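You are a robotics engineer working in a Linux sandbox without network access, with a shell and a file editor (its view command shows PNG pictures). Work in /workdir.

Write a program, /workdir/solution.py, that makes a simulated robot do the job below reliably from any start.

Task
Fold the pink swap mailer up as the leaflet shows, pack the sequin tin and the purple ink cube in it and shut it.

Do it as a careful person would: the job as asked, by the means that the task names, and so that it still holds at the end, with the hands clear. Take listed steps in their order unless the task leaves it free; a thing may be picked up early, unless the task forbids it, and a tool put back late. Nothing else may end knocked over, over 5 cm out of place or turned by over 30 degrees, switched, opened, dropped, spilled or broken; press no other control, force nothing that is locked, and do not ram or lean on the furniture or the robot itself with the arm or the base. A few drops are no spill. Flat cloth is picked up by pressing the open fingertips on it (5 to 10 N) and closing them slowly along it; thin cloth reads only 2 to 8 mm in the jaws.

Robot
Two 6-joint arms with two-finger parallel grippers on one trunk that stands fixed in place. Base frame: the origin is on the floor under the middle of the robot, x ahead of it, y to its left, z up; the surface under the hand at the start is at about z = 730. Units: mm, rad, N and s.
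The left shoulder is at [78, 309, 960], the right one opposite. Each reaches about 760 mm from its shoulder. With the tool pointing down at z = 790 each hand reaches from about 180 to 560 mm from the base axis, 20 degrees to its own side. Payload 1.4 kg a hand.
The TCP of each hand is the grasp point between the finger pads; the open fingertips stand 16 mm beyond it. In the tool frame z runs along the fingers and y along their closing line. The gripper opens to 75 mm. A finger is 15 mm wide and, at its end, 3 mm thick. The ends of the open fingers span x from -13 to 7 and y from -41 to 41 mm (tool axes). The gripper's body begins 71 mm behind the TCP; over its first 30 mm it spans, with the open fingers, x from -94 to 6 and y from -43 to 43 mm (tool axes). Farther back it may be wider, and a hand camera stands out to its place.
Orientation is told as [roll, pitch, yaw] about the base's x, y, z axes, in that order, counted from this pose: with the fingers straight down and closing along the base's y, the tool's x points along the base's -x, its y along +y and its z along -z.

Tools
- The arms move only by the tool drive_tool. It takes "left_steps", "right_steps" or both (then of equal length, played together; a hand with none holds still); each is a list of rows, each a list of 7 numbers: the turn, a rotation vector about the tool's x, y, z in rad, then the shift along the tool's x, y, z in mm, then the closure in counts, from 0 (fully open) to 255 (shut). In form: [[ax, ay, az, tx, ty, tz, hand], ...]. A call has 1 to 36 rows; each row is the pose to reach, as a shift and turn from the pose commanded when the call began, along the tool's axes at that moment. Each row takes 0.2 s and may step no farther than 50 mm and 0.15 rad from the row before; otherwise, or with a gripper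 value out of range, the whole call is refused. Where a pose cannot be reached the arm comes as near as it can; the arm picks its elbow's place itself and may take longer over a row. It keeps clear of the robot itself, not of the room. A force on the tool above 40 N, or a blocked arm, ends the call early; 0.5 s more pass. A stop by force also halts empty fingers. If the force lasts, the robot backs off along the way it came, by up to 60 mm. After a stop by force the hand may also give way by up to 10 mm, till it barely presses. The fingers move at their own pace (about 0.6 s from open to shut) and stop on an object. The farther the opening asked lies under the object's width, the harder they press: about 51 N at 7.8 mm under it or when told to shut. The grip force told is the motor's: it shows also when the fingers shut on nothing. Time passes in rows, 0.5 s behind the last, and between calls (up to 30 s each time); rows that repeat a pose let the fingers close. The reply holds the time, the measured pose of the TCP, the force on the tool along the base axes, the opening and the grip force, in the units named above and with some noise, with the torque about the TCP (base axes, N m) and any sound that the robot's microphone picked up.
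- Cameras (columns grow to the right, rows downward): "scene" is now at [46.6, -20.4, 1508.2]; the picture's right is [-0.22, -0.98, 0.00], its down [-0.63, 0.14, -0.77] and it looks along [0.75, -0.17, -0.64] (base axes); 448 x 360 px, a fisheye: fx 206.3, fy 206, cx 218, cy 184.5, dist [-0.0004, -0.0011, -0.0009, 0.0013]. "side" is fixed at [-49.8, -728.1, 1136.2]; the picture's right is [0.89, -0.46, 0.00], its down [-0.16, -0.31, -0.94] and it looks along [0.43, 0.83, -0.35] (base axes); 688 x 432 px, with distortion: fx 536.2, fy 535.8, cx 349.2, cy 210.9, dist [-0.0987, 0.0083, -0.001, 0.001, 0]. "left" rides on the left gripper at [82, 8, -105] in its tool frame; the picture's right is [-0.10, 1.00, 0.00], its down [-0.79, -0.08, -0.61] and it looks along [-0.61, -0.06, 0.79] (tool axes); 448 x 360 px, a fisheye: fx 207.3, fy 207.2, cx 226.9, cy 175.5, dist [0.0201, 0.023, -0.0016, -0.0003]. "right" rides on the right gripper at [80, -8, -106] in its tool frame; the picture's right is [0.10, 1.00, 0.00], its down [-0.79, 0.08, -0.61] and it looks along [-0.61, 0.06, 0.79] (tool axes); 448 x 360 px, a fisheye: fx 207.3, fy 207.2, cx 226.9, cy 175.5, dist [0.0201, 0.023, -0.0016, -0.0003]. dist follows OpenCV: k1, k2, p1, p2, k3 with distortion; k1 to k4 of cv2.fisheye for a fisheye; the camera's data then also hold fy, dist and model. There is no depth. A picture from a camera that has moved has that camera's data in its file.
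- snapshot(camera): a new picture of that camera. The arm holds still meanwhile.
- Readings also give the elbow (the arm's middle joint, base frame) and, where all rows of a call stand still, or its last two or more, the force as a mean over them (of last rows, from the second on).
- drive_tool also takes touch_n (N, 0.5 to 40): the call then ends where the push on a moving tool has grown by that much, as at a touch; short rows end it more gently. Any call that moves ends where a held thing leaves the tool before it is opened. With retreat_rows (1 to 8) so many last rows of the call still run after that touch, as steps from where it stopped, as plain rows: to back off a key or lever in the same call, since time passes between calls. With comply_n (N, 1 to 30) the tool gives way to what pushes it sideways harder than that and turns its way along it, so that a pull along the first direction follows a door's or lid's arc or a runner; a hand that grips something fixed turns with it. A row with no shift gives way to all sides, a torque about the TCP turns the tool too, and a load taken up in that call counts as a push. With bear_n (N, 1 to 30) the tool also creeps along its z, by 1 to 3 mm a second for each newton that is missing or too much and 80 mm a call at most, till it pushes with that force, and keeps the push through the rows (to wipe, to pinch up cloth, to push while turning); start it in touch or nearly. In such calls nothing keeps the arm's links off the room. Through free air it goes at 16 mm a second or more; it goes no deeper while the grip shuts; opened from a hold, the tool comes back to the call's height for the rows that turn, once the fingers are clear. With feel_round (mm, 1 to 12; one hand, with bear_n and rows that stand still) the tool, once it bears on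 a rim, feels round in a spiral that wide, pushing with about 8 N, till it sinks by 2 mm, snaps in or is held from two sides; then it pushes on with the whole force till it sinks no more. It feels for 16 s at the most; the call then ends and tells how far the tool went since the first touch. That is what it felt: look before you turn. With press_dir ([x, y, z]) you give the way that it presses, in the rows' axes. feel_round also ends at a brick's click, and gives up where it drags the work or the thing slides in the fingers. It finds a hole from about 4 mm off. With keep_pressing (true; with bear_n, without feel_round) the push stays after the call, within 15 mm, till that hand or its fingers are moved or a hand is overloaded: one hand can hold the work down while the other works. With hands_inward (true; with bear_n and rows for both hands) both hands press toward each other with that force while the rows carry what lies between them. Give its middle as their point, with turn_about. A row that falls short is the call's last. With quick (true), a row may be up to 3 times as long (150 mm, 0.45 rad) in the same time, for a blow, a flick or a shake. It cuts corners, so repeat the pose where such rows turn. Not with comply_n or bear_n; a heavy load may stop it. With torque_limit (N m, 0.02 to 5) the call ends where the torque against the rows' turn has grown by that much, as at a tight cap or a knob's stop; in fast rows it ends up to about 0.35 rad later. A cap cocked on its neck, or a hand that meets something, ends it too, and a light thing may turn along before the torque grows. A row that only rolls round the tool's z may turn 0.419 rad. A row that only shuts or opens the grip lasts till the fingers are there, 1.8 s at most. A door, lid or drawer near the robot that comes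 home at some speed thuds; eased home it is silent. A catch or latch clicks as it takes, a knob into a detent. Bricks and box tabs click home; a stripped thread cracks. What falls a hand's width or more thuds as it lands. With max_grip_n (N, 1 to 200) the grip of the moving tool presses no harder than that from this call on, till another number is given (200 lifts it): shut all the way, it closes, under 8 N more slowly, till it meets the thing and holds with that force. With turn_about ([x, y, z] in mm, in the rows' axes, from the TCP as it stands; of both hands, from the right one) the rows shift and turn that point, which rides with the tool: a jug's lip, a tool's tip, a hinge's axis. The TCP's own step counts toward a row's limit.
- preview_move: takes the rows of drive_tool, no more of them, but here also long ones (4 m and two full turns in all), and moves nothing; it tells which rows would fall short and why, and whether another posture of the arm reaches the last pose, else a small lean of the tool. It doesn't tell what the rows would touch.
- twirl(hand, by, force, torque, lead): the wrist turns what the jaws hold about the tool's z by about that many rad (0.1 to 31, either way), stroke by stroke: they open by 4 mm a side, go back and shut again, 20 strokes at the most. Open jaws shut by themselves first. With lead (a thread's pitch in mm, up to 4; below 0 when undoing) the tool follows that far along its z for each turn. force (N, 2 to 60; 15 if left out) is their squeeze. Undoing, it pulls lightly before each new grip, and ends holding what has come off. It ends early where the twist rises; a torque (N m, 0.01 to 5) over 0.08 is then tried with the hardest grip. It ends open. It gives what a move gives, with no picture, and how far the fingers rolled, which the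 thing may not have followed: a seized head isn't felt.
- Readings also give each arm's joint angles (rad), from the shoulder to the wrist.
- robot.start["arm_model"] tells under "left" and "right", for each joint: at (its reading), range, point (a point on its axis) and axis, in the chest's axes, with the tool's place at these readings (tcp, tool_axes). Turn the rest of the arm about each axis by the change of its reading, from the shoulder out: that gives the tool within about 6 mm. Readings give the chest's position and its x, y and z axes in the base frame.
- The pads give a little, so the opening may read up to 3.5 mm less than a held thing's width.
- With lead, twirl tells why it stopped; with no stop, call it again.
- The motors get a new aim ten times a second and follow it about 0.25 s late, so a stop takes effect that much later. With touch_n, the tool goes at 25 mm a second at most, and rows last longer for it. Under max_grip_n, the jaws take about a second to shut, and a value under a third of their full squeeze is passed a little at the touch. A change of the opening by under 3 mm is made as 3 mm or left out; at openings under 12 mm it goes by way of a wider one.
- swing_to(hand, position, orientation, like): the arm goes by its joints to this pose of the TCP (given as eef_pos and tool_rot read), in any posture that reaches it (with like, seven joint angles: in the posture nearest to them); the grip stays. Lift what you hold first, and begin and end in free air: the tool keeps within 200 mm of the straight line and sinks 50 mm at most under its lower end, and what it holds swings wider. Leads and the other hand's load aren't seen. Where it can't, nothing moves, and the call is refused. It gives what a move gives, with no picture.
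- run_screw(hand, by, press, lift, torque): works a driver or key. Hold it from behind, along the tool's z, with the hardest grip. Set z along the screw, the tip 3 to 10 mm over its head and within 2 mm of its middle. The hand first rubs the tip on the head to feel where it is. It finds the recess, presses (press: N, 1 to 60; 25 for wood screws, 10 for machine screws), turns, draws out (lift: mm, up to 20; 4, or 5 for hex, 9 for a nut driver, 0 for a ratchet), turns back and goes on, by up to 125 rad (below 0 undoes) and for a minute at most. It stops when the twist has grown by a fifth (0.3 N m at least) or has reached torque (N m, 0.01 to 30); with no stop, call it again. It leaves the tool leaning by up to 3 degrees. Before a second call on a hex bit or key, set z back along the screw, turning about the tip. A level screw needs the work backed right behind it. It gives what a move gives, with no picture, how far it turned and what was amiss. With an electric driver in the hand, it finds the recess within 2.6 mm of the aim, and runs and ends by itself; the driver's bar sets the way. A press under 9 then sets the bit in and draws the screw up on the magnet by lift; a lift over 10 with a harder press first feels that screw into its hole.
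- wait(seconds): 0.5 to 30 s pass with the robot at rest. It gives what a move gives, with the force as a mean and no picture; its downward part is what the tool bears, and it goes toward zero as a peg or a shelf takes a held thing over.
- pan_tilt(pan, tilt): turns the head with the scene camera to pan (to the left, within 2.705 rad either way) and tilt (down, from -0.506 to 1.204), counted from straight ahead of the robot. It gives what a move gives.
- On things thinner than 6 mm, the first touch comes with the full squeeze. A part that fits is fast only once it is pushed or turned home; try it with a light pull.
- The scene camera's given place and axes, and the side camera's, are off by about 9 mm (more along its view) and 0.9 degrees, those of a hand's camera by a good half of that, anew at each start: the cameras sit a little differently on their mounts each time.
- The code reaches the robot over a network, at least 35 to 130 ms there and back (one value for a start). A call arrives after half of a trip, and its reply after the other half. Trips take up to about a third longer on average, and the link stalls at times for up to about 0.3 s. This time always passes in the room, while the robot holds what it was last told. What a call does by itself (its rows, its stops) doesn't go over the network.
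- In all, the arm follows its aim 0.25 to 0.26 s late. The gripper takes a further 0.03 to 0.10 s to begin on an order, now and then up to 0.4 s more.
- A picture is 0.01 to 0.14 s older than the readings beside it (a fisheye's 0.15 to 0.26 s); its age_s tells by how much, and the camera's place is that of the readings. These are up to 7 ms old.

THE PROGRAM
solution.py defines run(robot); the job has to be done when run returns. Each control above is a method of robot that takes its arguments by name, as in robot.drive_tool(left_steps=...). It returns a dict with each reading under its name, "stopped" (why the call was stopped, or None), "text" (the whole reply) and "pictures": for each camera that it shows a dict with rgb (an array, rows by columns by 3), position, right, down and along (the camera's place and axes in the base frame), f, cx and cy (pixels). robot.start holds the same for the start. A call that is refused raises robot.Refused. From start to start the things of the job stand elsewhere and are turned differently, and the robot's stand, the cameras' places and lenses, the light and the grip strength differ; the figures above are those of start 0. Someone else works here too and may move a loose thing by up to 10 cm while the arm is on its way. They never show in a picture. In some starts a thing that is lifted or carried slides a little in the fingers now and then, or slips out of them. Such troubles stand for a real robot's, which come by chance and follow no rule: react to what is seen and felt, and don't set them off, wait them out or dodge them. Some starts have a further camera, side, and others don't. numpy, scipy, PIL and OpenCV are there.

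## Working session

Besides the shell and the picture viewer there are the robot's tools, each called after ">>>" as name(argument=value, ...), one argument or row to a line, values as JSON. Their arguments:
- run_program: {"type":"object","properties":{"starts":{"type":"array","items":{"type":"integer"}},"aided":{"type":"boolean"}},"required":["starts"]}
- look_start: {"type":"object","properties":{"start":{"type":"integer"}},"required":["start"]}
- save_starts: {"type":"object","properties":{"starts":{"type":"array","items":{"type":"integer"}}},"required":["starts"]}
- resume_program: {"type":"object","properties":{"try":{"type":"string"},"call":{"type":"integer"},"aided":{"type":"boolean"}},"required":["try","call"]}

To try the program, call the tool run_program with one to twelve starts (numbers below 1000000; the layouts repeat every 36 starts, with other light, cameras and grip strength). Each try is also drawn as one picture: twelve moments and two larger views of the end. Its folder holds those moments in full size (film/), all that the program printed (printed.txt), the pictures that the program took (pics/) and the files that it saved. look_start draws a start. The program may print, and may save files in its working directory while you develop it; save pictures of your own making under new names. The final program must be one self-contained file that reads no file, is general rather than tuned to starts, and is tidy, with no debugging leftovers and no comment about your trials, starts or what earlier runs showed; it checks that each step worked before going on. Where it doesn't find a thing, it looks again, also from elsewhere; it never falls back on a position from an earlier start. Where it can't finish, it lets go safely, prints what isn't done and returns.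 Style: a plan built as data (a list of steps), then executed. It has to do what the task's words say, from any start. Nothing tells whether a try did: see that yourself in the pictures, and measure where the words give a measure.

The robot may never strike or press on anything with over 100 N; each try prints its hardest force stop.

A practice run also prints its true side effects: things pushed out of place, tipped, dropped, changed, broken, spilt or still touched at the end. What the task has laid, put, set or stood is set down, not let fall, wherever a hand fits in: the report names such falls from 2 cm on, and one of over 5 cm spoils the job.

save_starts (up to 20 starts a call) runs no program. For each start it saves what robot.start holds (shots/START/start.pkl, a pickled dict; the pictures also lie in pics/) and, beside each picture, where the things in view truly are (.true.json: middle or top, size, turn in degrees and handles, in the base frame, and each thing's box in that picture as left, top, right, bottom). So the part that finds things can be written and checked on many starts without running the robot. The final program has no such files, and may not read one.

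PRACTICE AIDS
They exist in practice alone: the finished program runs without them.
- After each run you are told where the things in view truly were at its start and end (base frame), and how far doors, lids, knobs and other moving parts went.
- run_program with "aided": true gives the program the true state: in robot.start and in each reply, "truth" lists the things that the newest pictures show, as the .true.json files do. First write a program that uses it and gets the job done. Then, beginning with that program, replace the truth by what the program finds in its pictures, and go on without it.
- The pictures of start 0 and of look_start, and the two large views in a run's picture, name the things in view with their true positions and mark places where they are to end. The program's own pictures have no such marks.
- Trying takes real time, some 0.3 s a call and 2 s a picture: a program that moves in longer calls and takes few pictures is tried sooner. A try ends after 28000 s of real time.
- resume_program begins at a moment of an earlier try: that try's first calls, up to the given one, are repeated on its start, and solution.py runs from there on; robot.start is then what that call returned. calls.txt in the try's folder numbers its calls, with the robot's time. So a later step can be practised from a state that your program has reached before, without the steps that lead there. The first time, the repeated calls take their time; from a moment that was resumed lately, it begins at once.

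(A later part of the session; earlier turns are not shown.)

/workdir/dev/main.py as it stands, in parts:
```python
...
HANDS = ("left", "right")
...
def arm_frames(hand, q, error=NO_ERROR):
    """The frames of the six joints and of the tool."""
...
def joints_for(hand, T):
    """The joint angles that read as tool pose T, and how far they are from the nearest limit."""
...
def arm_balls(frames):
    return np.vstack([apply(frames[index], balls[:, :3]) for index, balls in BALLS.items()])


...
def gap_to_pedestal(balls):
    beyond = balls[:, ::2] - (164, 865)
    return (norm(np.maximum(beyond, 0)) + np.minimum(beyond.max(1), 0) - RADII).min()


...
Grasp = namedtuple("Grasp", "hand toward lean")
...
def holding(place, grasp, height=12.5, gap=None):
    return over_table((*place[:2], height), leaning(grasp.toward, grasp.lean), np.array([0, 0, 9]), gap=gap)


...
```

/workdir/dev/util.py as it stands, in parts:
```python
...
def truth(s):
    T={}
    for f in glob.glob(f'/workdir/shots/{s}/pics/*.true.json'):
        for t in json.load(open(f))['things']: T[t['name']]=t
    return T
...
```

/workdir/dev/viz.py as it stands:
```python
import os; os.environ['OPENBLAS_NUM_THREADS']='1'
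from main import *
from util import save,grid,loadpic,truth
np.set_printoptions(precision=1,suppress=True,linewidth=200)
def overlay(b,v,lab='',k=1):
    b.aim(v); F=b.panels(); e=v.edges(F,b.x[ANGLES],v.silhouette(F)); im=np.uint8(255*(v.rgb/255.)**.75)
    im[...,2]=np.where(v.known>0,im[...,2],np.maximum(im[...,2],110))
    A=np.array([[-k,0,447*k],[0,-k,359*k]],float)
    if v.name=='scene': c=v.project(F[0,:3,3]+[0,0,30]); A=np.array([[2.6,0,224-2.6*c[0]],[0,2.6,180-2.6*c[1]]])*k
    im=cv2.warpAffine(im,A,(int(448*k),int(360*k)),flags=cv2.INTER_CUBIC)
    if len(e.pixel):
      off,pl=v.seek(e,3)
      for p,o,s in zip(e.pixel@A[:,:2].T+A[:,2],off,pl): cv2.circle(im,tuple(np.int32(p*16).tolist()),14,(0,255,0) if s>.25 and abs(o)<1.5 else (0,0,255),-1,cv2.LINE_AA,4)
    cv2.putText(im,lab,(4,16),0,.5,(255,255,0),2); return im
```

View /tmp/m.png

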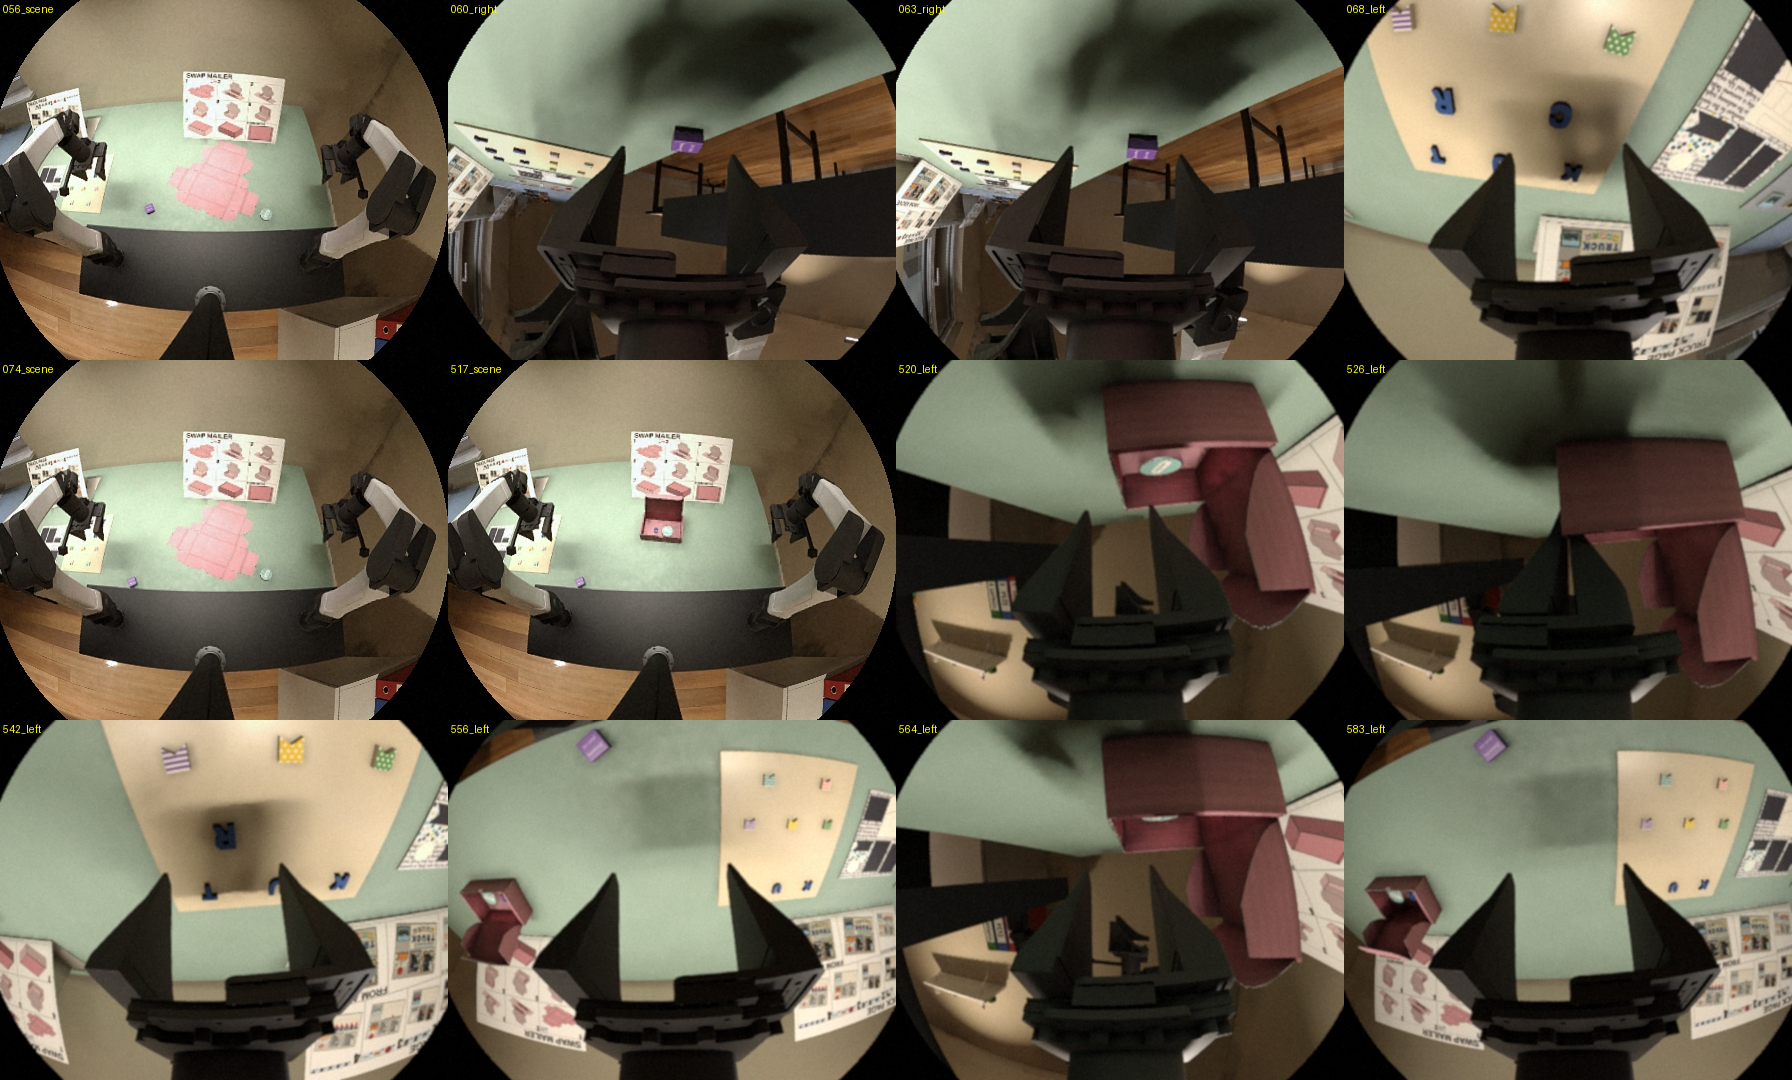

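```bash
cd /workdir; cat dev/vdata.py; cat dev/near.py | head -70; cat src/10_base.py; sed -n '1,200p' src/20_arm.py
```

```text
from viz import *
import pickle,glob
def redo(v):
    w=View(v.name,v.data,v.q); w.known*=v.known; w.data=v.data; return w
def load():
    for f in sorted(glob.glob('/workdir/runs/0[56]*/views.pkl')):
        b,V,T=pickle.load(open(f,'rb')); V=[redo(v) for v in V]; m=T['pink swap mailer']; G=b.box@inv(on_table(*m['centre'][:2],m['yaw']))
        for v in V: b.aim(v)
        yield f[18:25],b,V,T,G
"""can a thing be packed from anywhere round the box? kinematic"""
import sys; sys.path.insert(0,'/workdir/dev')
from dry import *
import io,contextlib
def case(thing,x,y,yaw):
    def preset(job):
        b=job.belief; job.bench=np.array([400,-8,3.]); job.station=np.array([445,0,-96.]); b.x[PLACE]=job.station
        b.expect(**{c:89 for c in CREASES}); b.expect(lid=-12,tuck=78,left_wing=92,right_wing=92)
        job.things={TIN:np.array([330,-330,0.]),CUBE:np.array([400,330,0.])}
        if thing is CUBE: job.things[TIN]=np.r_[apply(b.box,(25,-4,0))[:2],0]
        job.things[thing]=np.r_[apply(b.box,(x,y,0))[:2],yaw]
    o=io.StringIO()
    with contextlib.redirect_stdout(o): dry(1,skip=[k for k in range(30) if k!=23+(thing is CUBE)],seed=1,preset=preset)
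    s=o.getvalue()
    return '.' if not s else 'f' if 'not found' in s else 'p' if 'no free place' in s else 'w' if 'free way' in s else 't' if 'be taken' in s else '?'
t={'tin':TIN,'cube':CUBE}[sys.argv[1]]; sg=1 if t is TIN else -1
for yaw in ([0] if t is TIN else [-6,16,39,62]):
    r=24 if t is TIN else 16.5*abs(cs(yaw+6)).sum()
    print(t.name,yaw,' | '.join(''.join(case(t,sg*(82+r+d),y,yaw) for d in (0,6,12,20,30,45)) for y in (-45,-20,10,40)),'front',''.join(case(t,sg*x,-52-r-d,yaw) for x in (0,60) for d in (0,10,25)),flush=True)
"""Folds a flat mailer into a box, packs a tin and an ink cube in it and shuts it.

The arms are soft and their readings are off, so one running estimate (Belief) holds the errors
of both arms and of the head camera together with the mailer's place and its 16 crease angles,
and every picture refines it. The job itself is the list PLAN at the end of this file.

Lengths are in mm, forces in N, joint angles in rad and all other angles in degrees. The mailer's
own frame lies under the middle of its base: x to its right, y to its back (the lid's side), z up.
"""
import itertools
from collections import namedtuple
from functools import lru_cache, partial

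import cv2
import numpy as np
from scipy.optimize import least_squares
from scipy.spatial.transform import Rotation

HANDS = ("left", "right")
SIDE = {"left": -1, "right": 1}
TABLE = 730.0
X, Y, Z = np.eye(3)
CELL = 5  # of the map of the table
GROUND = np.stack(np.broadcast_arrays(np.arange(100, 900, CELL)[:, None], np.arange(-650, 650, CELL), TABLE), -1)


class Trouble(Exception):
    """A step cannot go on as it was meant to."""


def first(choices, lack):
    for choice in choices:
        return choice
    raise Trouble(lack)


# ---------------------------------------------------------------- geometry

def pose(place=(0, 0, 0), axes=np.eye(3)):
    T = np.eye(4)
    T[:3, :3], T[:3, 3] = axes, place
    return T


def inv(T):
    return pose(-T[:3, :3].T @ T[:3, 3], T[:3, :3].T)


def apply(T, points):
    return np.asarray(points, float) @ T[:3, :3].T + T[:3, 3]


def spin(vector):
    return cv2.Rodrigues(np.asarray(vector, float))[0]


def turn(axis, degrees):
    return spin(axis * np.radians(degrees))


def rotvec(R):
    return Rotation.from_matrix(R).as_rotvec()


def blend(A, B, t):
    axes = spin(t * rotvec(B[:3, :3] @ A[:3, :3].T)) @ A[:3, :3]
    return pose(A[:3, 3] + t * (B[:3, 3] - A[:3, 3]), axes)


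def on_table(x, y, yaw=0):
    return pose((x, y, TABLE), turn(Z, yaw))


def cell(points):
    """The rows and columns of the table's map in which the points lie."""
    index = np.round((np.asarray(points)[..., :2] - GROUND[0, 0, :2]) / CELL).astype(int)
    return tuple(np.clip(index, 0, np.subtract(GROUND.shape[:2], 1)).T)


def cs(degrees):
    return np.array([np.cos(np.radians(degrees)), np.sin(np.radians(degrees))])


def heading(v):
    return np.degrees(np.arctan2(v[1], v[0]))


def wrap(degrees, period=360):
    return (degrees + period / 2) % period - period / 2


def norm(v):
    return np.linalg.norm(v, axis=-1)


def unit(v):
    return v / (norm(v)[..., None] + 1e-12)


# ---------------------------------------------------------------- the arms

SHOULDER = {"left": np.array([60., 300, 960]), "right": np.array([60., -300, 960])}
LINKS = np.array([(0, 0, 0), (20, 0, 0), (0, 0, 264), (-60, 0, 245), (0, 0, 74), (0, 0, 0), (44, 0, 166.)])
AXES = np.array([Z, Y, Y, Y, X, Z, 0 * Z])
LIMITS = np.array([(-2.5, 2.5), (-1.536, 2.059), (.035, 3.054), (-1.536, 1.536), (-1.536, 1.536), (-2.059, 2.059)])
MID_POSTURE = np.array([0, .7, 1.4, .7, 0, 0, 0])
STIFFNESS = np.array([80, 80, 80, 10, 10, 10]) * 1000.  # of the joints, N mm per rad
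SWAY = np.array([500, 450, 350, 250, 200, 100])  # about how far each joint moves the hand, mm per rad
NO_ERROR = np.zeros((7, 8))  # for each joint and the tool: a turn, a shift, a gain and a sag
TIP = np.array([1.25, 0, 16])  # middle of the fingers' end, in the tool frame

# Balls (x, y, z, radius) that cover the arm, by the index of the frame that carries them.
BALLS = {index: np.array(balls, float) for index, balls in {
    6: [(1, 0, 10, 7), (-6, 0, -14, 13), (-20, 0, -45, 24), (-6, 32, -78, 10), (-6, -32, -78, 10),
        (-86, 33, -78, 11), (-86, -33, -78, 11), (-44, 0, -85, 32), (-44, 0, -120, 33), (-44, 0, -155, 33),
        (10, 0, -120, 10), (35, 0, -120, 7), (60, 0, -120, 7), (88, 0, -118, 20)],
    3: [(-3, 12, 9, 39), (-3, -12, 9, 39), (-72, 12, 55, 22), (-72, -12, 55, 22), (-72, 12, 89, 22),
        (-72, -12, 89, 22), (-35, 0, 57, 31)],
    2: [(-48, 0, 196, 34), (-46, 0, 145, 34), (-34, 0, 87, 40), (-8, 0, 31, 36)],
    1: [(0, 0, z, 38) for z in (60, 110, 160, 210, 264)]}.items()}
RADII = np.concatenate([balls[:, 3] for balls in BALLS.values()])
BEHIND_PALM = slice(7, None)


def arm_frames(hand, q, error=NO_ERROR):
    """The frames of the six joints and of the tool."""
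    q = np.append(q, 0)
    bend = q - MID_POSTURE
    angles = q + error[:, 6] * bend + error[:, 7] * bend ** 2 / 2
    T, frames = pose(SHOULDER[hand]), []
    for link, axis, angle, e in zip(LINKS, AXES, angles, error):
        T = T @ pose(link + e[3:6], spin(e[:3]) @ spin(axis * angle))
        frames.append(T)
    return frames


def joints_for(hand, T):
    """The joint angles that read as tool pose T, and how far they are from the nearest limit."""
    R = T[:3, :3]
    wrist = T[:3, 3] - R @ LINKS[6] - SHOULDER[hand]
    swing = np.arctan2(wrist[1], wrist[0])
    out, across, up = spin(-swing * Z) @ R
    pitch = np.arctan2(out[2], up[2]) % (2 * np.pi)
    r = np.hypot(*wrist[:2]) - LINKS[1, 0] - LINKS[4, 2] * np.sin(pitch)
    z = wrist[2] - LINKS[4, 2] * np.cos(pitch)
    upper, fore = norm(LINKS[2:4])
    cosine = (r * r + z * z - upper ** 2 - fore ** 2) / (2 * upper * fore)
    bend = np.arccos(np.clip(cosine, -1, 1))
    lift = np.arctan2(r, z) - np.arctan2(fore * np.sin(bend), upper + fore * np.cos(bend))
    elbow = bend + np.arctan2(-LINKS[3, 0], LINKS[3, 2])
    q = np.array([swing, lift, elbow, pitch - lift - elbow, -np.arcsin(np.clip(across[2], -1, 1)),
                  np.arctan2(across[0], across[1])])
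    return q, min(*(q - LIMITS[:, 0]), *(LIMITS[:, 1] - q), bend - .2 - max(cosine - 1, 0))


def levers(frames, point):
    """How the point moves with each joint (6 x 3)."""
    F = np.array(frames[:6])
    return np.cross(np.einsum("jab,jb->ja", F[:, :3, :3], AXES[:6]), point - F[:, :3, 3])


def error_jacobian(frames, q):
    """How the tool turns and shifts with each of the arm's errors (6 x 56)."""
    J = np.zeros((6, 7, 8))
    for j, (F, bend) in enumerate(zip(frames, np.append(q, 0) - MID_POSTURE)):
        before = frames[j - 1][:3, :3] if j else np.eye(3)
        axis, reach = F[:3, :3] @ AXES[j], frames[-1][:3, 3] - F[:3, 3]
        J[:3, j, :3], J[3:, j, :3], J[3:, j, 3:6] = before, np.cross(before.T, reach).T, before
        J[:, j, 6:] = np.outer(np.r_[axis, np.cross(axis, reach)], [bend, bend ** 2 / 2])
    return J.reshape(6, -1)


def error_spread():
    spread = np.tile([.0067] * 3 + [.9] * 3 + [.008, .0055], (7, 1))
    spread[:, :3] = np.hypot(spread[:, :3], AXES * np.radians([1.5, 2, 2, 4, 4, 5, 0])[:, None])
    spread[0, 3:6], spread[6, :3], spread[6, 3:6] = 8, .01, 3
    return spread.ravel()


def arm_balls(frames):
    return np.vstack([apply(frames[index], balls[:, :3]) for index, balls in BALLS.items()])


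def gap_between(a, b, fingers=True):
    """Between two arms. The robot's own guard, which goes by the readings, does not count finger against finger."""
    gaps = norm(a[:, None] - b) - RADII - RADII[:, None]
    return gaps.min() if fingers else min(gaps[3:].min(), gaps[:, 3:].min())


def gap_to_pedestal(balls):
    beyond = balls[:, ::2] - (164, 865)
    return (norm(np.maximum(beyond, 0)) + np.minimum(beyond.max(1), 0) - RADII).min()


@lru_cache(None)
def gripper_parts(gap):
    """Points on the two fingers and on the palm, in the tool frame."""
    finger = np.array([(x, min(gap / 2 + y, max(43, gap / 2 + 12)), 16 - back)
                       for back in (0, 6, 12, 20, 28, 38, 48, 58, 68, 78)
                       for x in np.linspace(-4 - .95 * back, 6.5, 2 + back // 12)
                       for y in (0, np.interp(back, (0, 28, 68, 87), (2.4, 7.5, 24, 28)))])
    palm = np.array([(x, y, z) for x in np.linspace(-94, 8, 8) for y in np.linspace(-46, 46, 8) for z in (-66, -88)])
    return finger, finger * (1, -1, 1), np.vstack([palm, [(-20, -36, -140), (-20, 36, -140)]])
```

```bash
cd /workdir; cat src/60_motion.py; sed -n '1,75p' src/40_view.py
```

```text
# ---------------------------------------------------------------- moving

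# A pose of the fingers, the point on them that works, the force that it is to give, and the opening.
Way = namedtuple("Way", "T tip force gap", defaults=(TIP, np.zeros(3), None))
# The same for one row of a call, by joint angles.
Row = namedtuple("Row", "q tip force gap")


def leaning(toward, lean, roll=0):
    """Tool axes with the fingers leaning from straight down toward a compass direction."""
    return turn(Z, toward) @ turn(Y, -lean) @ turn(Z, roll) @ np.diag([-1., 1, -1])


def sideways(lean):
    """Tool axes with the jaws closing in the y-z plane and the fingers leaning toward +y."""
    return leaning(90, lean, -90)


def jaws(closing, pointing):
    """Tool axes from the line along which the jaws close and the way that the fingers point."""
    z = unit(np.asarray(pointing, float))
    y = unit(closing - z * (z @ closing))
    return np.column_stack([np.cross(y, z), y, z])


def outward(hand, point):
    """The compass direction from the shoulder to the point."""
    return heading(point[:2] - SHOULDER[hand][:2])


class Stance:
    """Makes ways in a frame. They are written for the frame's right half; sign -1 mirrors them."""

    def __init__(self, frame, sign=1):
        self.frame, self.sign = frame, sign

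    def __call__(self, point, axes, tip=TIP, force=(0, 0, 0), gap=None):
        mirror, flip = np.array([self.sign, 1, 1]), np.array([1, self.sign, 1])
        axes, tip, force = mirror[:, None] * axes * flip, flip * tip, mirror * force
        return Way(self.frame @ pose(mirror * point - axes @ tip, axes), tip, self.frame[:3, :3] @ force, gap)


over_table = Stance(on_table(0, 0))


def shifted(way, by):
    return way._replace(T=pose(by) @ way.T)


def drawn_back(way, by):
    return shifted(way, -by * way.T[:3, 2])


class Arms:
    """Moves the true fingertips: it allows for the arms' errors, and bends their soft joints for a wanted force."""

    def __init__(self, robot, belief):
        self.robot, self.belief, self.reply = robot, belief, robot.start
        self.rows = {hand: Row(None, TIP, None, self.opening(hand)) for hand in HANDS}
        self.sent, self.clicks, self.still = {}, 0, False
        for hand in HANDS:
            self.start_afresh(hand)

    def start_afresh(self, hand):
        self.sent[hand] = self.reading(hand)
        self.rows[hand] = self.rows[hand]._replace(q=self.joints(hand), force=np.zeros(3))

    def reading(self, hand):
        axes = Rotation.from_euler("xyz", self.reply[hand + "_tool_rot"]).as_matrix() @ leaning(0, 0)
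        return pose(self.reply[hand + "_eef_pos"], axes)

    def opening(self, hand):
        return self.reply[hand + "_finger_gap"]

    def joints(self, hand):
        return joints_for(hand, self.reading(hand))[0]

    def frames(self, hand, q=None):
        return arm_frames(hand, self.joints(hand) if q is None else q, self.belief.error(hand))

    def aim(self, hand, **changes):
        """The way that the hand was last sent to."""
        q, *more = self.rows[hand]
        return Way(self.frames(hand, q)[-1], *more)._replace(**changes)

    def lag(self, hand):
        """From where the working point is to where it was sent."""
        way = self.aim(hand)
        return apply(way.T, way.tip) - apply(self.frames(hand)[-1], way.tip)

    def solve(self, hand, T):
        q, room = joints_for(hand, T)
        for _ in range(4):
            q, room = joints_for(hand, T @ inv(self.frames(hand, q)[-1]) @ arm_frames(hand, q)[-1])
        return q, room

    def reaches(self, hand, ways, spare=.05):
        for way in ways:
            q, room = self.solve(hand, way.T)
            if room < spare or gap_to_pedestal(arm_balls(arm_frames(hand, q))) < 25:
                return False
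        return True

    def command(self, hand, row):
        frames = arm_frames(hand, row.q)
        q = row.q + levers(frames, apply(frames[-1], row.tip)) @ row.force / STIFFNESS
        return arm_frames(hand, np.clip(q, LIMITS[:, 0] + .01, LIMITS[:, 1] - .01))

    def drive(self, rows, hold=0, **options):
        rows = {hand: line + line[-1:] * hold for hand, line in rows.items()}
        frames = {hand: [self.command(hand, row) for row in rows.get(hand, [self.rows[hand]])] for hand in HANDS}
        left, right = np.broadcast_arrays(*([arm_balls(F) for F in frames[hand]] for hand in HANDS))
        room = [min(gap_between(a, b, False), gap_to_pedestal(a), gap_to_pedestal(b)) for a, b in zip(left, right)]
        if min(room) < min(5, room[0] - 1):
            raise Trouble("an arm would come too near the robot itself")
        for begin in range(0, len(left), 36):
            steps = {}
            for hand, line in rows.items():
                part = list(zip(frames[hand], line))[begin:begin + 36]
                moves = [(inv(self.sent[hand]) @ F[-1], row.gap) for F, row in part]
                steps[hand + "_steps"] = [[*rotvec(D[:3, :3]), *D[:3, 3], int(round(np.clip(255 - 3.4 * gap, 0, 255)))]
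                                          for D, gap in moves]
            self.reply, self.still = self.robot.drive_tool(**steps, **options), False
            self.clicks += "click" in str(self.reply.get("heard"))
            last = min(begin + 36, len(left)) - 1
            for hand, line in rows.items():
                self.sent[hand], self.rows[hand] = frames[hand][last][-1], line[last]
            halted = [hand for hand in HANDS if self.reply["stopped"]
                      or any(key.startswith(hand + " hand out of reach") for key in self.reply)]
            for hand in halted:
                self.start_afresh(hand)
            if halted:
                raise Trouble(self.reply["stopped"] or f"the {halted[0]} hand fell short")

    def move(self, paths, speed=120, hold=0, **options):
        """Takes hands along straight lines through their ways, in step with each other."""
        last, rows = {hand: self.aim(hand) for hand in paths}, {hand: [] for hand in paths}
        for k in range(max(map(len, paths.values()))):
            goal = {hand: ways[min(k, len(ways) - 1)] for hand, ways in paths.items()}
            count = 1 + int(max(max(5 * norm(b.T[:3, 3] - a.T[:3, 3]) / speed, norm(b.force - a.force) / 2.5,
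                                    norm(rotvec(a.T[:3, :3].T @ b.T[:3, :3])) / .12)
                                for a, b in zip(last.values(), goal.values())))
            for hand, b in goal.items():
                a = last[hand]
                last[hand] = b = b._replace(gap=a.gap if b.gap is None else b.gap)
                for t in np.arange(1, count + 1) / count:
                    q, room = self.solve(hand, blend(a.T, b.T, t))
                    if room < -.03:
                        raise Trouble(f"the {hand} hand cannot reach there")
                    rows[hand].append(Row(q, b.tip, a.force + t * (b.force - a.force), a.gap + t * (b.gap - a.gap)))
        self.drive(rows, hold, **options)

    def swing(self, hand, legs):
        """Takes a free hand by its joints along legs: from a posture, to a posture, with an opening."""
        rows = [self.rows[hand]._replace(tip=TIP, force=np.zeros(3))]
        for start, end, gap in legs:
            if abs(gap - rows[-1].gap) > 3:
                rows += [rows[-1]] * 2 * (len(rows) > 1) + [rows[-1]._replace(gap=gap)]
            samples = [arm_frames(hand, q)[-1] for q in np.linspace(start, end, 9)]
            steps = [inv(A) @ B for A, B in zip(samples, samples[1:])]
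            count = int(.99 + 8 * max(max(norm(D[:3, 3]) / 36, norm(rotvec(D[:3, :3])) / .135) for D in steps))
            rows += [rows[-1]._replace(q=q) for q in np.linspace(start, end, count + 1)[1:]]
        self.drive({hand: rows})

    def grip(self, hand, gap, force=200):
        self.drive({hand: [self.rows[hand]._replace(gap=gap)]}, hold=3, max_grip_n=force)
        return self.opening(hand)

    def wait(self, seconds):
        self.reply, self.still = self.robot.wait(seconds=seconds), True

    def settle(self, hand, most=2):
        """Against springy card: changes the push, by a few N at most, till the working point is where it was sent."""
        for _ in range(2):
            row, lag = self.rows[hand], self.lag(hand)
            if norm(lag) < 2:
                break
            frames = arm_frames(hand, row.q)
            J = levers(frames, apply(frames[-1], row.tip))
            more = .85 * np.linalg.solve(J.T @ (J / STIFFNESS[:, None]), lag)
            self.drive({hand: [row._replace(force=row.force + more * min(1, most / norm(more)))]}, hold=1)


# ---------------------------------------------------------------- pictures

Edges = namedtuple("Edges", "panel point pixel normal outer")
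# Tints, as weights for the logarithms of red, green and blue.
RED, ROSY, PURPLE, TEAL = np.float32([(1, 0, 0), (.6, -1, .4), (0, -1, 1), (-1, .3, .7)])


def sample(image, pixels):
    pixels = np.float32(pixels)
    return cv2.remap(image, pixels[..., 0], pixels[..., 1], cv2.INTER_LINEAR)


def distance_to(cells):
    return CELL * cv2.distanceTransform(np.uint8(~cells), cv2.DIST_L2, 5).clip(0, 1e3)


class View:
    """One picture from a fisheye camera. T is where that camera is believed to have been."""

    def __init__(self, name, data, q=None):
        self.name, self.q, self.rgb = name, q, data["rgb"]
        self.focal, self.centre = np.array([data["f"], data["fy"]]), np.array([data["cx"], data["cy"]])
        self.lens = np.r_[np.asarray(data["dist"])[::-1], 1]
        axes = Rotation.from_matrix(np.column_stack([data["right"], data["down"], data["along"]])).as_matrix()
        self.T = self.told = pose(data["position"], axes)
        self.smooth = cv2.GaussianBlur(np.float32(self.rgb), (0, 0), .7)
        red, green, blue = cv2.split(self.smooth)
        self.layers = cv2.merge([red, .6 * red + .4 * blue - green])
        self.logs = np.log(self.smooth + 12)
        self.pink = np.clip((np.minimum(self.logs @ ROSY, self.logs @ PURPLE + .25) - .05) / .1, -1, 1)
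        self.pink *= np.minimum(self.smooth.max(2) / 30, 1)
        rows, columns = np.indices(red.shape)
        in_lens = np.hypot(columns - self.centre[0], rows - self.centre[1]) < 1.1 * self.focal[0]
        glare = cv2.morphologyEx(np.uint8((red > 248) & (green > 232)), cv2.MORPH_OPEN, np.ones((5, 5)))
        self.known = np.float32(in_lens & (glare == 0))

    def project(self, points, T=None):
        local = apply(inv(self.T if T is None else T), points)
        angle = np.minimum(np.arctan2(norm(local[..., :2]), local[..., 2]), 2)
        return self.centre + self.focal * unit(local[..., :2]) * (angle * np.polyval(self.lens, angle ** 2))[..., None]

    def hide_arm(self, frames, gap, own):
        """Marks the pixels that an arm covers as telling nothing."""
        for part in gripper_parts(round(gap)):
            points = apply(frames[-1], part)
            if apply(inv(self.T), points)[:, 2].min() > 0:
                hull = cv2.convexHull(np.int32(self.project(points)))
                cv2.fillPoly(self.known, [hull], 0)
                cv2.polylines(self.known, [hull], True, 0, 3 if own else 5)
        if not own:
            balls = arm_balls(frames)[BEHIND_PALM]
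            for ball, pixel, radius in zip(apply(inv(self.T), balls), self.project(balls), RADII[BEHIND_PALM]):
                size = self.focal[0] * (radius + 8) / norm(ball)
                if ball[2] > 0:
                    cv2.circle(self.known, (int(pixel[0]), int(pixel[1])), int(size), 0, -1)

    def silhouette(self, frames):
        mask = np.zeros(self.pink.shape, np.uint8)
        pixels = np.int32(16 * self.project(np.vstack([apply(F, rim) for F, rim in zip(frames, CARD.rims)])))
        for rim in np.split(pixels, np.cumsum([len(rim) for rim in CARD.rims])[:-1]):
            if norm(rim / 16 - self.centre).min() < 1.2 * self.focal[0]:
                cv2.fillPoly(mask, [rim], 255, shift=4)
        return mask

    def edges(self, frames, angles, mask):
        """The points on the card's rims and bent creases that this picture should show."""
        F, eye = frames[CARD.owner], self.T[:3, 3]
        point = np.einsum("nab,nb->na", F[:, :3, :3], CARD.marks) + F[:, :3, 3]
        point += .5 * F[:, :3, 2] * np.sign(((eye - point) * F[:, :3, 2]).sum(1))[:, None]
        pixel = self.project(point)
        along = self.project(point + np.einsum("nab,nb->na", F[:, :3, :3], CARD.along)) - pixel
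        normal = unit(along)[:, ::-1] * (1, -1)
        flanks = pixel[:, None] + np.array([-2.5, 2.5])[:, None] * normal[:, None]
        card = sample(mask, flanks) > 127
        keep = (card.any(1) & (sample(self.known, flanks).min(1) > .9) & ~CARD.hides(frames, point, eye)
```

```bash
cd /workdir; cat dev/dry.py; cat dev/lost.py | head -40; ls shots | tr '\n' ' '; ls runs/*/ov/item*.pkl | wc -l
```

```text
"""kinematic dry run of the whole plan: perfect looks, no physics"""
import sys,traceback; sys.path.insert(0,'/workdir/dev')
from viz import *
import main,pickle
class Mock:
    class Refused(Exception): pass
    def __init__(s,st):
        s.start=dict(st); s.r={k:v for k,v in st.items() if k!='pictures'}; s.r['stopped']=None; s.n=0; s.rows=0
        s.T={h:pose(st[h+'_eef_pos'],Rotation.from_euler('xyz',st[h+'_tool_rot']).as_matrix()@leaning(0,0)) for h in HANDS}
    def drive_tool(s,**k):
        s.n+=1
        for h in HANDS:
            if h+'_steps' in k:
                r=np.vstack([np.zeros(7),k[h+'_steps']]); d=np.diff(r,axis=0); n=len(d)
                assert norm(d[:,3:6]).max()<50 and max(norm(rotvec(spin(a[:3]).T@spin(b[:3]))) for a,b in zip(r,r[1:]))<.15,'step too long'
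                s.T[h]=s.T[h]@pose(r[-1,3:6],spin(r[-1,:3])); s.r[h+'_eef_pos']=s.T[h][:3,3]; s.r[h+'_tool_rot']=Rotation.from_matrix(s.T[h][:3,:3]@leaning(0,0).T).as_euler('xyz')
                s.r[h+'_finger_gap']=max(75-r[-1,6]/3.4,33 if k.get('max_grip_n')==15 else 1)
        s.rows+=n
        return dict(s.r,heard='click')
    def wait(s,**k): return dict(s.r)
    pan_tilt=wait
REST=dict(front=18,back=34,lid=4)
STAT={}
def dry(st,skip=(),verbose=False,seed=0,preset=None):
    T=truth(st); robot=Mock(pickle.load(open(f'/workdir/shots/{st}/start.pkl','rb'))); job=Job(robot); b=job.belief; m=T['pink swap mailer']; pics=[0]
    rng=np.random.default_rng(st+100*seed)
    for h in HANDS:
        b.mount[h]=inv(job.arms.reading(h))@View(h,robot.start['pictures'][h]).told; b.x[ERRORS[h]]=rng.normal(size=56)*error_spread()*.75*(seed>0)
    b.x[PLACE]=*m['centre'][:2],m['yaw']; job.found=True
    for t,n in ((TIN,'sequin tin'),(CUBE,'purple ink cube')): job.things[t]=np.array([*T[n]['centre'][:2],T[n]['yaw']])
    def look(cameras=CAMERAS,shift=0,sweep=0,**u):
        pics[0]+=len(cameras)
        for c,(lo,hi) in u.items(): b.expect(**{c:90 if (c,hi)==('lid',92) else 5 if (c,hi)==('lid',30) else (lo+hi)/2})
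        if u.get('lid')==(25,65): b.x[0]-=24; b.x[SLOT['lid']]=38
        return [type('V',(),dict(told=np.eye(4),rgb=0))]
    job.look=look; job.view=lambda c:pics.__setitem__(0,pics[0]+1)
    edge={27:360,32:340,24:320}.get(st,230); far={20:595,28:595,30:600}.get(st,edge+450)
    def survey(c=0):
        job.inland=distance_to(~((GROUND[...,0]>edge)&(GROUND[...,1]>{8:-340,20:-340}.get(st,-500))&(GROUND[...,1]<400))); job.headroom=distance_to((GROUND[...,0]>far)&(abs(GROUND[...,1])<170))
    job.survey=survey; main.camera_mount=lambda v,p,m,g:b.mount['left']; Thing.sightings=lambda t,v,c:iter([(.9,job.things[t])])
    worst={}; drive0=job.arms.drive
    def drive(rows,*a,**k):
        for h,line in rows.items():
            for i,r in enumerate(line):
                F=job.arms.command(h,r); q,room=joints_for(h,F[-1]); j=np.minimum(q-LIMITS[:,0],LIMITS[:,1]-q).argmin(); B=arm_balls(F)
                worst[h[0]]=min(worst.get(h[0],(9,0)),(round(float(room),2),int(j)))
                worst['ped']=min(worst.get('ped',999),int(gap_to_pedestal(B)))
                if 1: worst['arms']=min(worst.get('arms',999),int(gap_between(B,arm_balls(job.arms.command(other(h),rows[other(h)][i] if other(h) in rows else job.arms.rows[other(h)])))))
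        drive0(rows,*a,**k)
    job.arms.drive=drive
    if preset: survey(0); preset(job)
    for k,step in enumerate(PLAN):
        worst.clear()
        if k in skip: continue
        try: step.action(job,*step.arguments)
        except (Trouble,AssertionError) as e:
            print(st,'FAIL',k,step.name,e,worst,[f'{f.name}:{f.lineno}' for f in traceback.extract_tb(e.__traceback__)[1:3]]); return
        STAT.setdefault(step.name,[]).append(dict(worst))
        if verbose: print(k,step.name,worst,robot.n,pics)
if __name__=='__main__':
    a=sys.argv[1:]
    for s in eval(a[0]): dry(s,verbose='v' in a,seed=int(a[1]),skip=(1,2,7,8)*('q' in a))
    if 's' in a:
        for n,L in STAT.items(): print(n[:32],{k:sorted(w[k] for w in L if k in w)[:1+2*(len(k)>1)] for k in ('l','r','ped','arms') if any(k in w for w in L)})
"""offline test of finding a displaced mailer again"""
import sys; sys.path.insert(0,'/workdir/dev')
from viz import *
import pickle,glob,time,copy
rng=np.random.default_rng(int(sys.argv[1])); F=sorted(glob.glob('runs/093_*/ov/0*.pkl')); rng.shuffle(F); out=[]; t0=time.time()
for f in F:
    pre,vs,a,k,held,m,tr=pickle.load(open(f,'rb'))
    if len(vs)<3 or not m or int(f[-8:-4])<150 or any(c in CREASES for c in k): continue
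    V=[]
    for name,q,data,kn in vs:
        v=View(name,data,q); v.known=np.float32(np.unpackbits(kn)[:v.known.size].reshape(v.known.shape)); V.append(v)
    b0=pickle.loads(pre); b0.allow(6,held); true=b0.x[PLACE].copy(); b0.x[PLACE]+=rng.uniform(-1,1,3)*(70,70,35); row=[]
    for g in ([V[2]],V,[V[0]],[V[1]]):
        b=copy.deepcopy(b0); b.search(g,70); d=b.x[PLACE]-true; row.append((norm(d[:2]),abs(wrap(d[2]))))
    out.append(row)
    if row[1][0]>20 or row[1][1]>8 or row[0][0]>20 or row[0][1]>8: print(f[5:],held,np.round(row).astype(int).tolist())
o=np.array(out); print(len(o),((o[...,0]<20)&(o[...,1]<8)).sum(0),np.median(o,0).round(1).tolist(),time.time()-t0)
0 1 10 11 12 13 14 15 16 17 18 19 2 20 2000 2001 2002 2003 2004 2005 2006 2007 2008 2009 2010 2011 2012 2013 2014 2015 2016 2017 2018 2019 2020 2021 2022 2023 2024 2025 2026 2027 2028 2029 2030 2031 2032 2033 2034 2035 2036 2037 2038 2039 2040 2041 2042 2043 2044 2045 2046 2047 2048 2049 2050 2051 2052 2053 2054 2055 2056 2057 2058 2059 2060 2061 2062 2063 2064 2065 2066 2067 2068 2069 2070 2071 2072 2073 2074 2075 2076 2077 2078 2079 2080 2081 2082 2083 2084 2085 2086 2087 2088 2089 2090 2091 2092 2093 2094 2095 2096 2097 2098 2099 21 22 23 24 25 26 27 28 29 3 30 31 32 33 34 35 4 5 6 7 8 9 625
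```

```bash
cd /workdir/dev; cat > /tmp/reach.py <<'E'
import sys; sys.path.insert(0,'/workdir/dev')
from main import *
def ok(hand,place,g,spare=.1,ped=25):
    for h in (12,60):
        q,room=joints_for(hand,holding(place,g,h).T)
        if room<spare or gap_to_pedestal(arm_balls(arm_frames(hand,q)))<ped: return False
    return True
for leans in [(40,25,10),(40,25,10,-5,-20),(40,25,10,55),(40,25,10,55,65)]:
  print(leans)
  for x in (200,210,220,230,240,250,260,275,300):
    row=''
    for y in range(0,520,20):
        n=0
        for yaw in range(0,90,10):
            n+=any(ok(h,(x,y),Grasp(h,yaw+k,l)) for h in HANDS for l in leans for k in (0,90,180,270))
        row+=str(n)
    print(x,row)
E
python3 /tmp/reach.py
```

```text
(40, 25, 10)
200 00000000000000000000000000
210 00000000000000000000000000
220 00000000000000000000000000
230 44444433332110000000000001
240 99999999999766543333455666
250 99999999999976555556666677
260 99999999999976555556677888
275 99999999999987777788899999
300 99999999999999999999999999
(40, 25, 10, -5, -20)
200 00000000000000000000000000
210 00000000000000000000000000
220 22222222222222222222222222
230 88888888888888888888888888
240 99999999999999999999999999
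250 99999999999999999999999999
260 99999999999999999999999999
275 99999999999999999999999999
300 99999999999999999999999999
(40, 25, 10, 55)
200 01111112221100000000000000
210 22322223322211000000000000
220 44444444444333221000000011
230 88888888886554443210012234
240 99999999999776655433455666
250 99999999999987766556666677
260 99999999999977765556677888
275 99999999999998777788899999
300 99999999999999999999999999
(40, 25, 10, 55, 65)
200 23333334443322211000000000
210 44444445544433322110000000
220 66666665555444333211000022
230 88888888886555444321012234
240 99999999999777665543455666
250 99999999999987776656666677
260 99999999999977766556677888
275 99999999999998877788899999
300 99999999999999999999999999
```

```bash
cd /workdir/dev; sed -i 's/^for leans in .*/for leans in [(40,25,10,-25),(40,25,10,-30),(40,25,10,-15,-35),(40,25,10,-20,-40),(40,25,10,-20,-30,-40,-50)]:/; s/(200,210,220,230,240,250,260,275,300)/(195,200,205,210,215,220,230,240,250,275)/' /tmp/reach.py; python3 /tmp/reach.py; python3 - <<'E'
from viz import *
for st in range(36):
    T=truth(st); print(st,[np.round(T[n]['centre'][:2]).astype(int).tolist() for n in ('sequin tin','purple ink cube','pink swap mailer') if n in T],end=' | ')
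E
```

```text
(40, 25, 10, -25)
195 00000000000000000000000000
200 00000000000000000000000000
205 00000000000000000000000000
210 00000000000000000000000000
215 65666666666666666666666666
220 65666666666666666666666666
230 99999999999999999999999999
240 99999999999999999999999999
250 99999999999999999999999999
275 99999999999999999999999999
(40, 25, 10, -30)
195 00000000000000000000000000
200 00000000000000000000000000
205 44444444444444444444444444
210 99999999999999999999999999
215 99999999999999999999999999
220 99999999999999999999999999
230 99999999999999999999999999
240 99999999999999999999999999
250 99999999999999999999999999
275 99999999999999999999999999
(40, 25, 10, -15, -35)
195 00000000000000000000000000
200 99999999999999999999999999
205 99999999999999999999999999
210 99999999999999999999999999
215 99999999999999999999999999
220 99999999999999999999999999
230 99999999999999999999999999
240 99999999999999999999999999
250 99999999999999999999999999
275 99999999999999999999999999
(40, 25, 10, -20, -40)
195 00000000000000000000000000
200 99999999999999999999999999
205 99999999999999999999999999
210 99999999999999999999999999
215 99999999999999999999999999
220 99999999999999999999999999
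230 99999999999999999999999999
240 99999999999999999999999999
250 99999999999999999999999999
275 99999999999999999999999999
(40, 25, 10, -20, -30, -40, -50)
195 00000000000000000000000000
200 99999999999999999999999999
205 99999999999999999999999999
210 99999999999999999999999999
215 99999999999999999999999999
220 99999999999999999999999999
230 99999999999999999999999999
240 99999999999999999999999999
250 99999999999999999999999999
275 99999999999999999999999999
```

```bash
cd /workdir/dev; grep -n -B3 -A14 "item" harness.py | head -60; ls *.py | tr '\n' ' '; grep -l "ov/item" *.py /tmp/*.py
```

```text
3-from viz import *
4-import main
5-SH={'front wall':'front','back wall':'back','lid':'lid','tuck flap':'tuck'}
6:for s in HANDS: SH.update({s+' '+k:(s+' '+v).replace(' ','_') for k,v in {'front ear':'front ear','back ear':'back ear','lid wing':'wing','outer wall':'outer','wall top':'top','inner wall':'inner'}.items()})
7-ab=lambda k:''.join(w[0] for w in k.split('_')).upper()
8-class Spy:
9-    def __init__(s,robot,n=0): s.r=robot; s.n=n; s.start=robot.start; s.Refused=robot.Refused; s.T={}; s.pics=0; s.t=0
10-    def __getattr__(s,k):
11-        def f(**a):
12-            r=getattr(s.r,k)(**a); s.n+=1; s.pics+=k=='snapshot'; s.t=r.get('t',s.t)
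13-            if k=='snapshot': s.T.update({t['name']:t for t in r.get('truth',[])})
14-            if r.get('heard'): log('HEARD',r['heard'])
15-            if r.get('stopped'): log('STOP',r['stopped'])
16-            return r
17-        return f
18-import copyreg
19-def thing(n): return TIN if 'tin' in n else CUBE
20-copyreg.pickle(Thing,lambda t:(thing,(t.name,)))
--
30-    try: r=look0(job,*a,**k)
31-    except Trouble as e: err=e
32-    del job.view,b.update
33:    m=spy.T.get('pink swap mailer'); tr={SH[n[17:]]:t['now'] for n,t in spy.T.items() if n[17:] in SH and 'now' in t}
34-    d=b.x[PLACE]-[*m['centre'][:2],m['yaw']] if m else np.zeros(3); d[2]=wrap(d[2])
35-    ang=' '.join(f"{ab(c)}={b[c]:.0f}"+(f"/{tr[c]:.0f}" if c in tr else '')+('!' if c in tr and abs(tr[c]-b[c])>6 else '') for c in CREASES if c not in b.settled or abs(tr.get(c,b[c])-b[c])>6)
36-    log('look',where(),''.join(v.name[0] for v in V),S,b.x[PLACE].round(),'d',d,f"tilt{m['tilt']}" if m and m['tilt'] else '',ang,'FAIL' if err else '')
37-    os.makedirs('ov',exist_ok=True); save(f'ov/{spy.n:04d}.jpg',np.hstack([overlay(b,v,f'{spy.n} {where()}') for v in V]))
38-    pickle.dump((pre,[(v.name,v.q,v.data,np.packbits(v.known>0)) for v in V],a,k,bool(job.holders),m,tr),open(f'ov/{spy.n:04d}.pkl','wb'))
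39-    if err: raise err
40-    return r
41-def move(arms,paths,*a,**k):
42-    w=where()
43-    try: move0(arms,paths,*a,**k)
44-    except Trouble as e: log('move',w,'TROUBLE',e); raise
45-    R=arms.belief.box[:3,:3].T
46-    log('move',w,*[f"{h[0]} lag {R@arms.lag(h)} F {R@arms.reply[h+'_force']} g {arms.opening(h)}" for h in paths])
47-    if w.split(':')[0] in TELL: tell(None)
--
50-def sight(t,v,cells):
51-    R=list(sight0(t,v,cells)); tr=spy.T.get({TIN:'sequin tin',CUBE:'purple ink cube'}[t])
52-    log('see',where(),t.name,v.name[0],*[f'{s:.2f}{p.round()}' for s,p in R[:2]],'true',tr and (tr['centre'],tr['tilt']))
53:    if tr: os.makedirs('ov',exist_ok=True); pickle.dump([(f'{spy.n}{v.name[0]}',t,(v.name,v.data,v.T,np.packbits(v.known>0)),np.array(tr['centre'][:2]),cells)],open(f'ov/item{spy.n}{v.name[0]}.pkl','wb'))
54-    return iter(R)
55-swing0=Arms.swing; JOB=[None]
56-def swing(arms,hand,legs):
57-    j=JOB[0]; P=j.belief.panels(); C=[j.clearance(hand,q,g,P) for a,b,g in legs for q in np.linspace(a,b,2+int(abs(np.subtract(a,b))@SWAY/12))]
58-    for i,c in enumerate(np.array(C).T):
59-        if min(c)<5: log("TIGHT",where(3),hand[0],(["table","back"]+["thing"]*len(j.things)+["card"]*j.found+["ped","arms","arms2"])[i],"start %.0f min %.0f end %.0f"%(c[0],min(c),c[-1]))
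60-    swing0(arms,hand,legs)
61-init0=View.__init__
62-def init(v,name,data,q=None): init0(v,name,data,q); v.data=data
63-def run(robot,resume=None,until=None,extra=None,first=None):
64-    global LOG,spy
65-    View.__init__=init; Arms.swing=swing; Thing.sightings=sight; Job.look=look; Arms.move=move; LOG=open('log.txt','w'); spy=Spy(robot); job=Job(spy); k0=0; t0=time.time()
66-    main.print=lambda *a:(log('PRINT',*a),print(spy.n,*a))
67-    if resume:
68-        job,k0,spy.n=pickle.load(open(f'/workdir/runs/{resume[0]}/ck_{resume[1]}.pkl','rb')); job.robot=job.arms.robot=spy
69:        job.things={thing(t.name):p for t,p in job.things.items()}
70:        for k,v in vars(Job(spy)).items(): vars(job).setdefault(k,v)
71-    JOB[0]=job
box.py cal1.py cal2.py cal3.py collfit.py dry.py ed.py exp.py expo.py fing.py first.py harness.py idata.py itest.py kin.py lost.py main.py mnt.py near.py olddata.py pk.py prim.py sm.py sol_084.py sol_093.py sol_100.py sol_102.py sol_103.py sol_108.py svy.py tmpl.py util.py v1.py vdata.py viz.py wrap.py harness.py
itest.py
/tmp/e1.py
```

```bash
cd /workdir/dev; cat itest.py; cat idata.py; cat viz.py | head -40
```

```text
import sys; sys.path.insert(0,'/workdir/dev')
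import harness,pickle,glob
from viz import *
def load():
    for f in ['/tmp/items.pkl']+sorted(glob.glob('/workdir/runs/*/ov/item*.pkl')):
      for l,t,(n,d,T,k),p,c in pickle.load(open(f,'rb')):
        v=View(n,d); v.T=T; v.known=np.float32(np.unpackbits(k).reshape(360,448)); yield l,t,v,p,c
def patch(v,p,h,r=45,s=1.):
    g=np.stack(np.broadcast_arrays(p[0]+np.arange(-r,r,s)[:,None],p[1]+np.arange(-r,r,s),TABLE+h),-1); return v.project(g)
"""item views out of the pics folders of harness runs (belief from a checkpoint)"""
import sys,pickle,json,glob,re; sys.path.insert(0,'/workdir/dev')
import harness
from viz import *
def views(run,lo,hi,ck):
    job=pickle.load(open(f'/workdir/runs/{run}/ck_{ck}.pkl','rb'))[0]; b=job.belief; st=pickle.load(open(f"/workdir/shots/{run.split('start')[1]}/start.pkl",'rb'))
    for f in sorted(glob.glob(f'/workdir/runs/{run}/pics/*.png')):
        n,c=f.split('/')[-1][:-4].split('_')
        if not lo<=int(n)<=hi or c=='side': continue
        d=loadpic(f); v=View(c,d); v.data=d
        if c in HANDS:
            R=pose(st[c+'_eef_pos'],Rotation.from_euler('xyz',st[c+'_tool_rot']).as_matrix()@leaning(0,0))
            v.q=joints_for(c,v.told@inv(inv(R)@View(c,st['pictures'][c]).told))[0]
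        b.aim(v)
        if c in HANDS: v.hide_arm(arm_frames(c,v.q,b.error(c)),75,True)
        yield f'{run[-1]}/{n}{c[0]}',job,v
import os; os.environ['OPENBLAS_NUM_THREADS']='1'
from main import *
from util import save,grid,loadpic,truth
np.set_printoptions(precision=1,suppress=True,linewidth=200)
def overlay(b,v,lab='',k=1):
    b.aim(v); F=b.panels(); e=v.edges(F,b.x[ANGLES],v.silhouette(F)); im=np.uint8(255*(v.rgb/255.)**.75)
    im[...,2]=np.where(v.known>0,im[...,2],np.maximum(im[...,2],110))
    A=np.array([[-k,0,447*k],[0,-k,359*k]],float)
    if v.name=='scene': c=v.project(F[0,:3,3]+[0,0,30]); A=np.array([[2.6,0,224-2.6*c[0]],[0,2.6,180-2.6*c[1]]])*k
    im=cv2.warpAffine(im,A,(int(448*k),int(360*k)),flags=cv2.INTER_CUBIC)
    if len(e.pixel):
      off,pl=v.seek(e,3)
      for p,o,s in zip(e.pixel@A[:,:2].T+A[:,2],off,pl): cv2.circle(im,tuple(np.int32(p*16).tolist()),14,(0,255,0) if s>.25 and abs(o)<1.5 else (0,0,255),-1,cv2.LINE_AA,4)
    cv2.putText(im,lab,(4,16),0,.5,(255,255,0),2); return im
```

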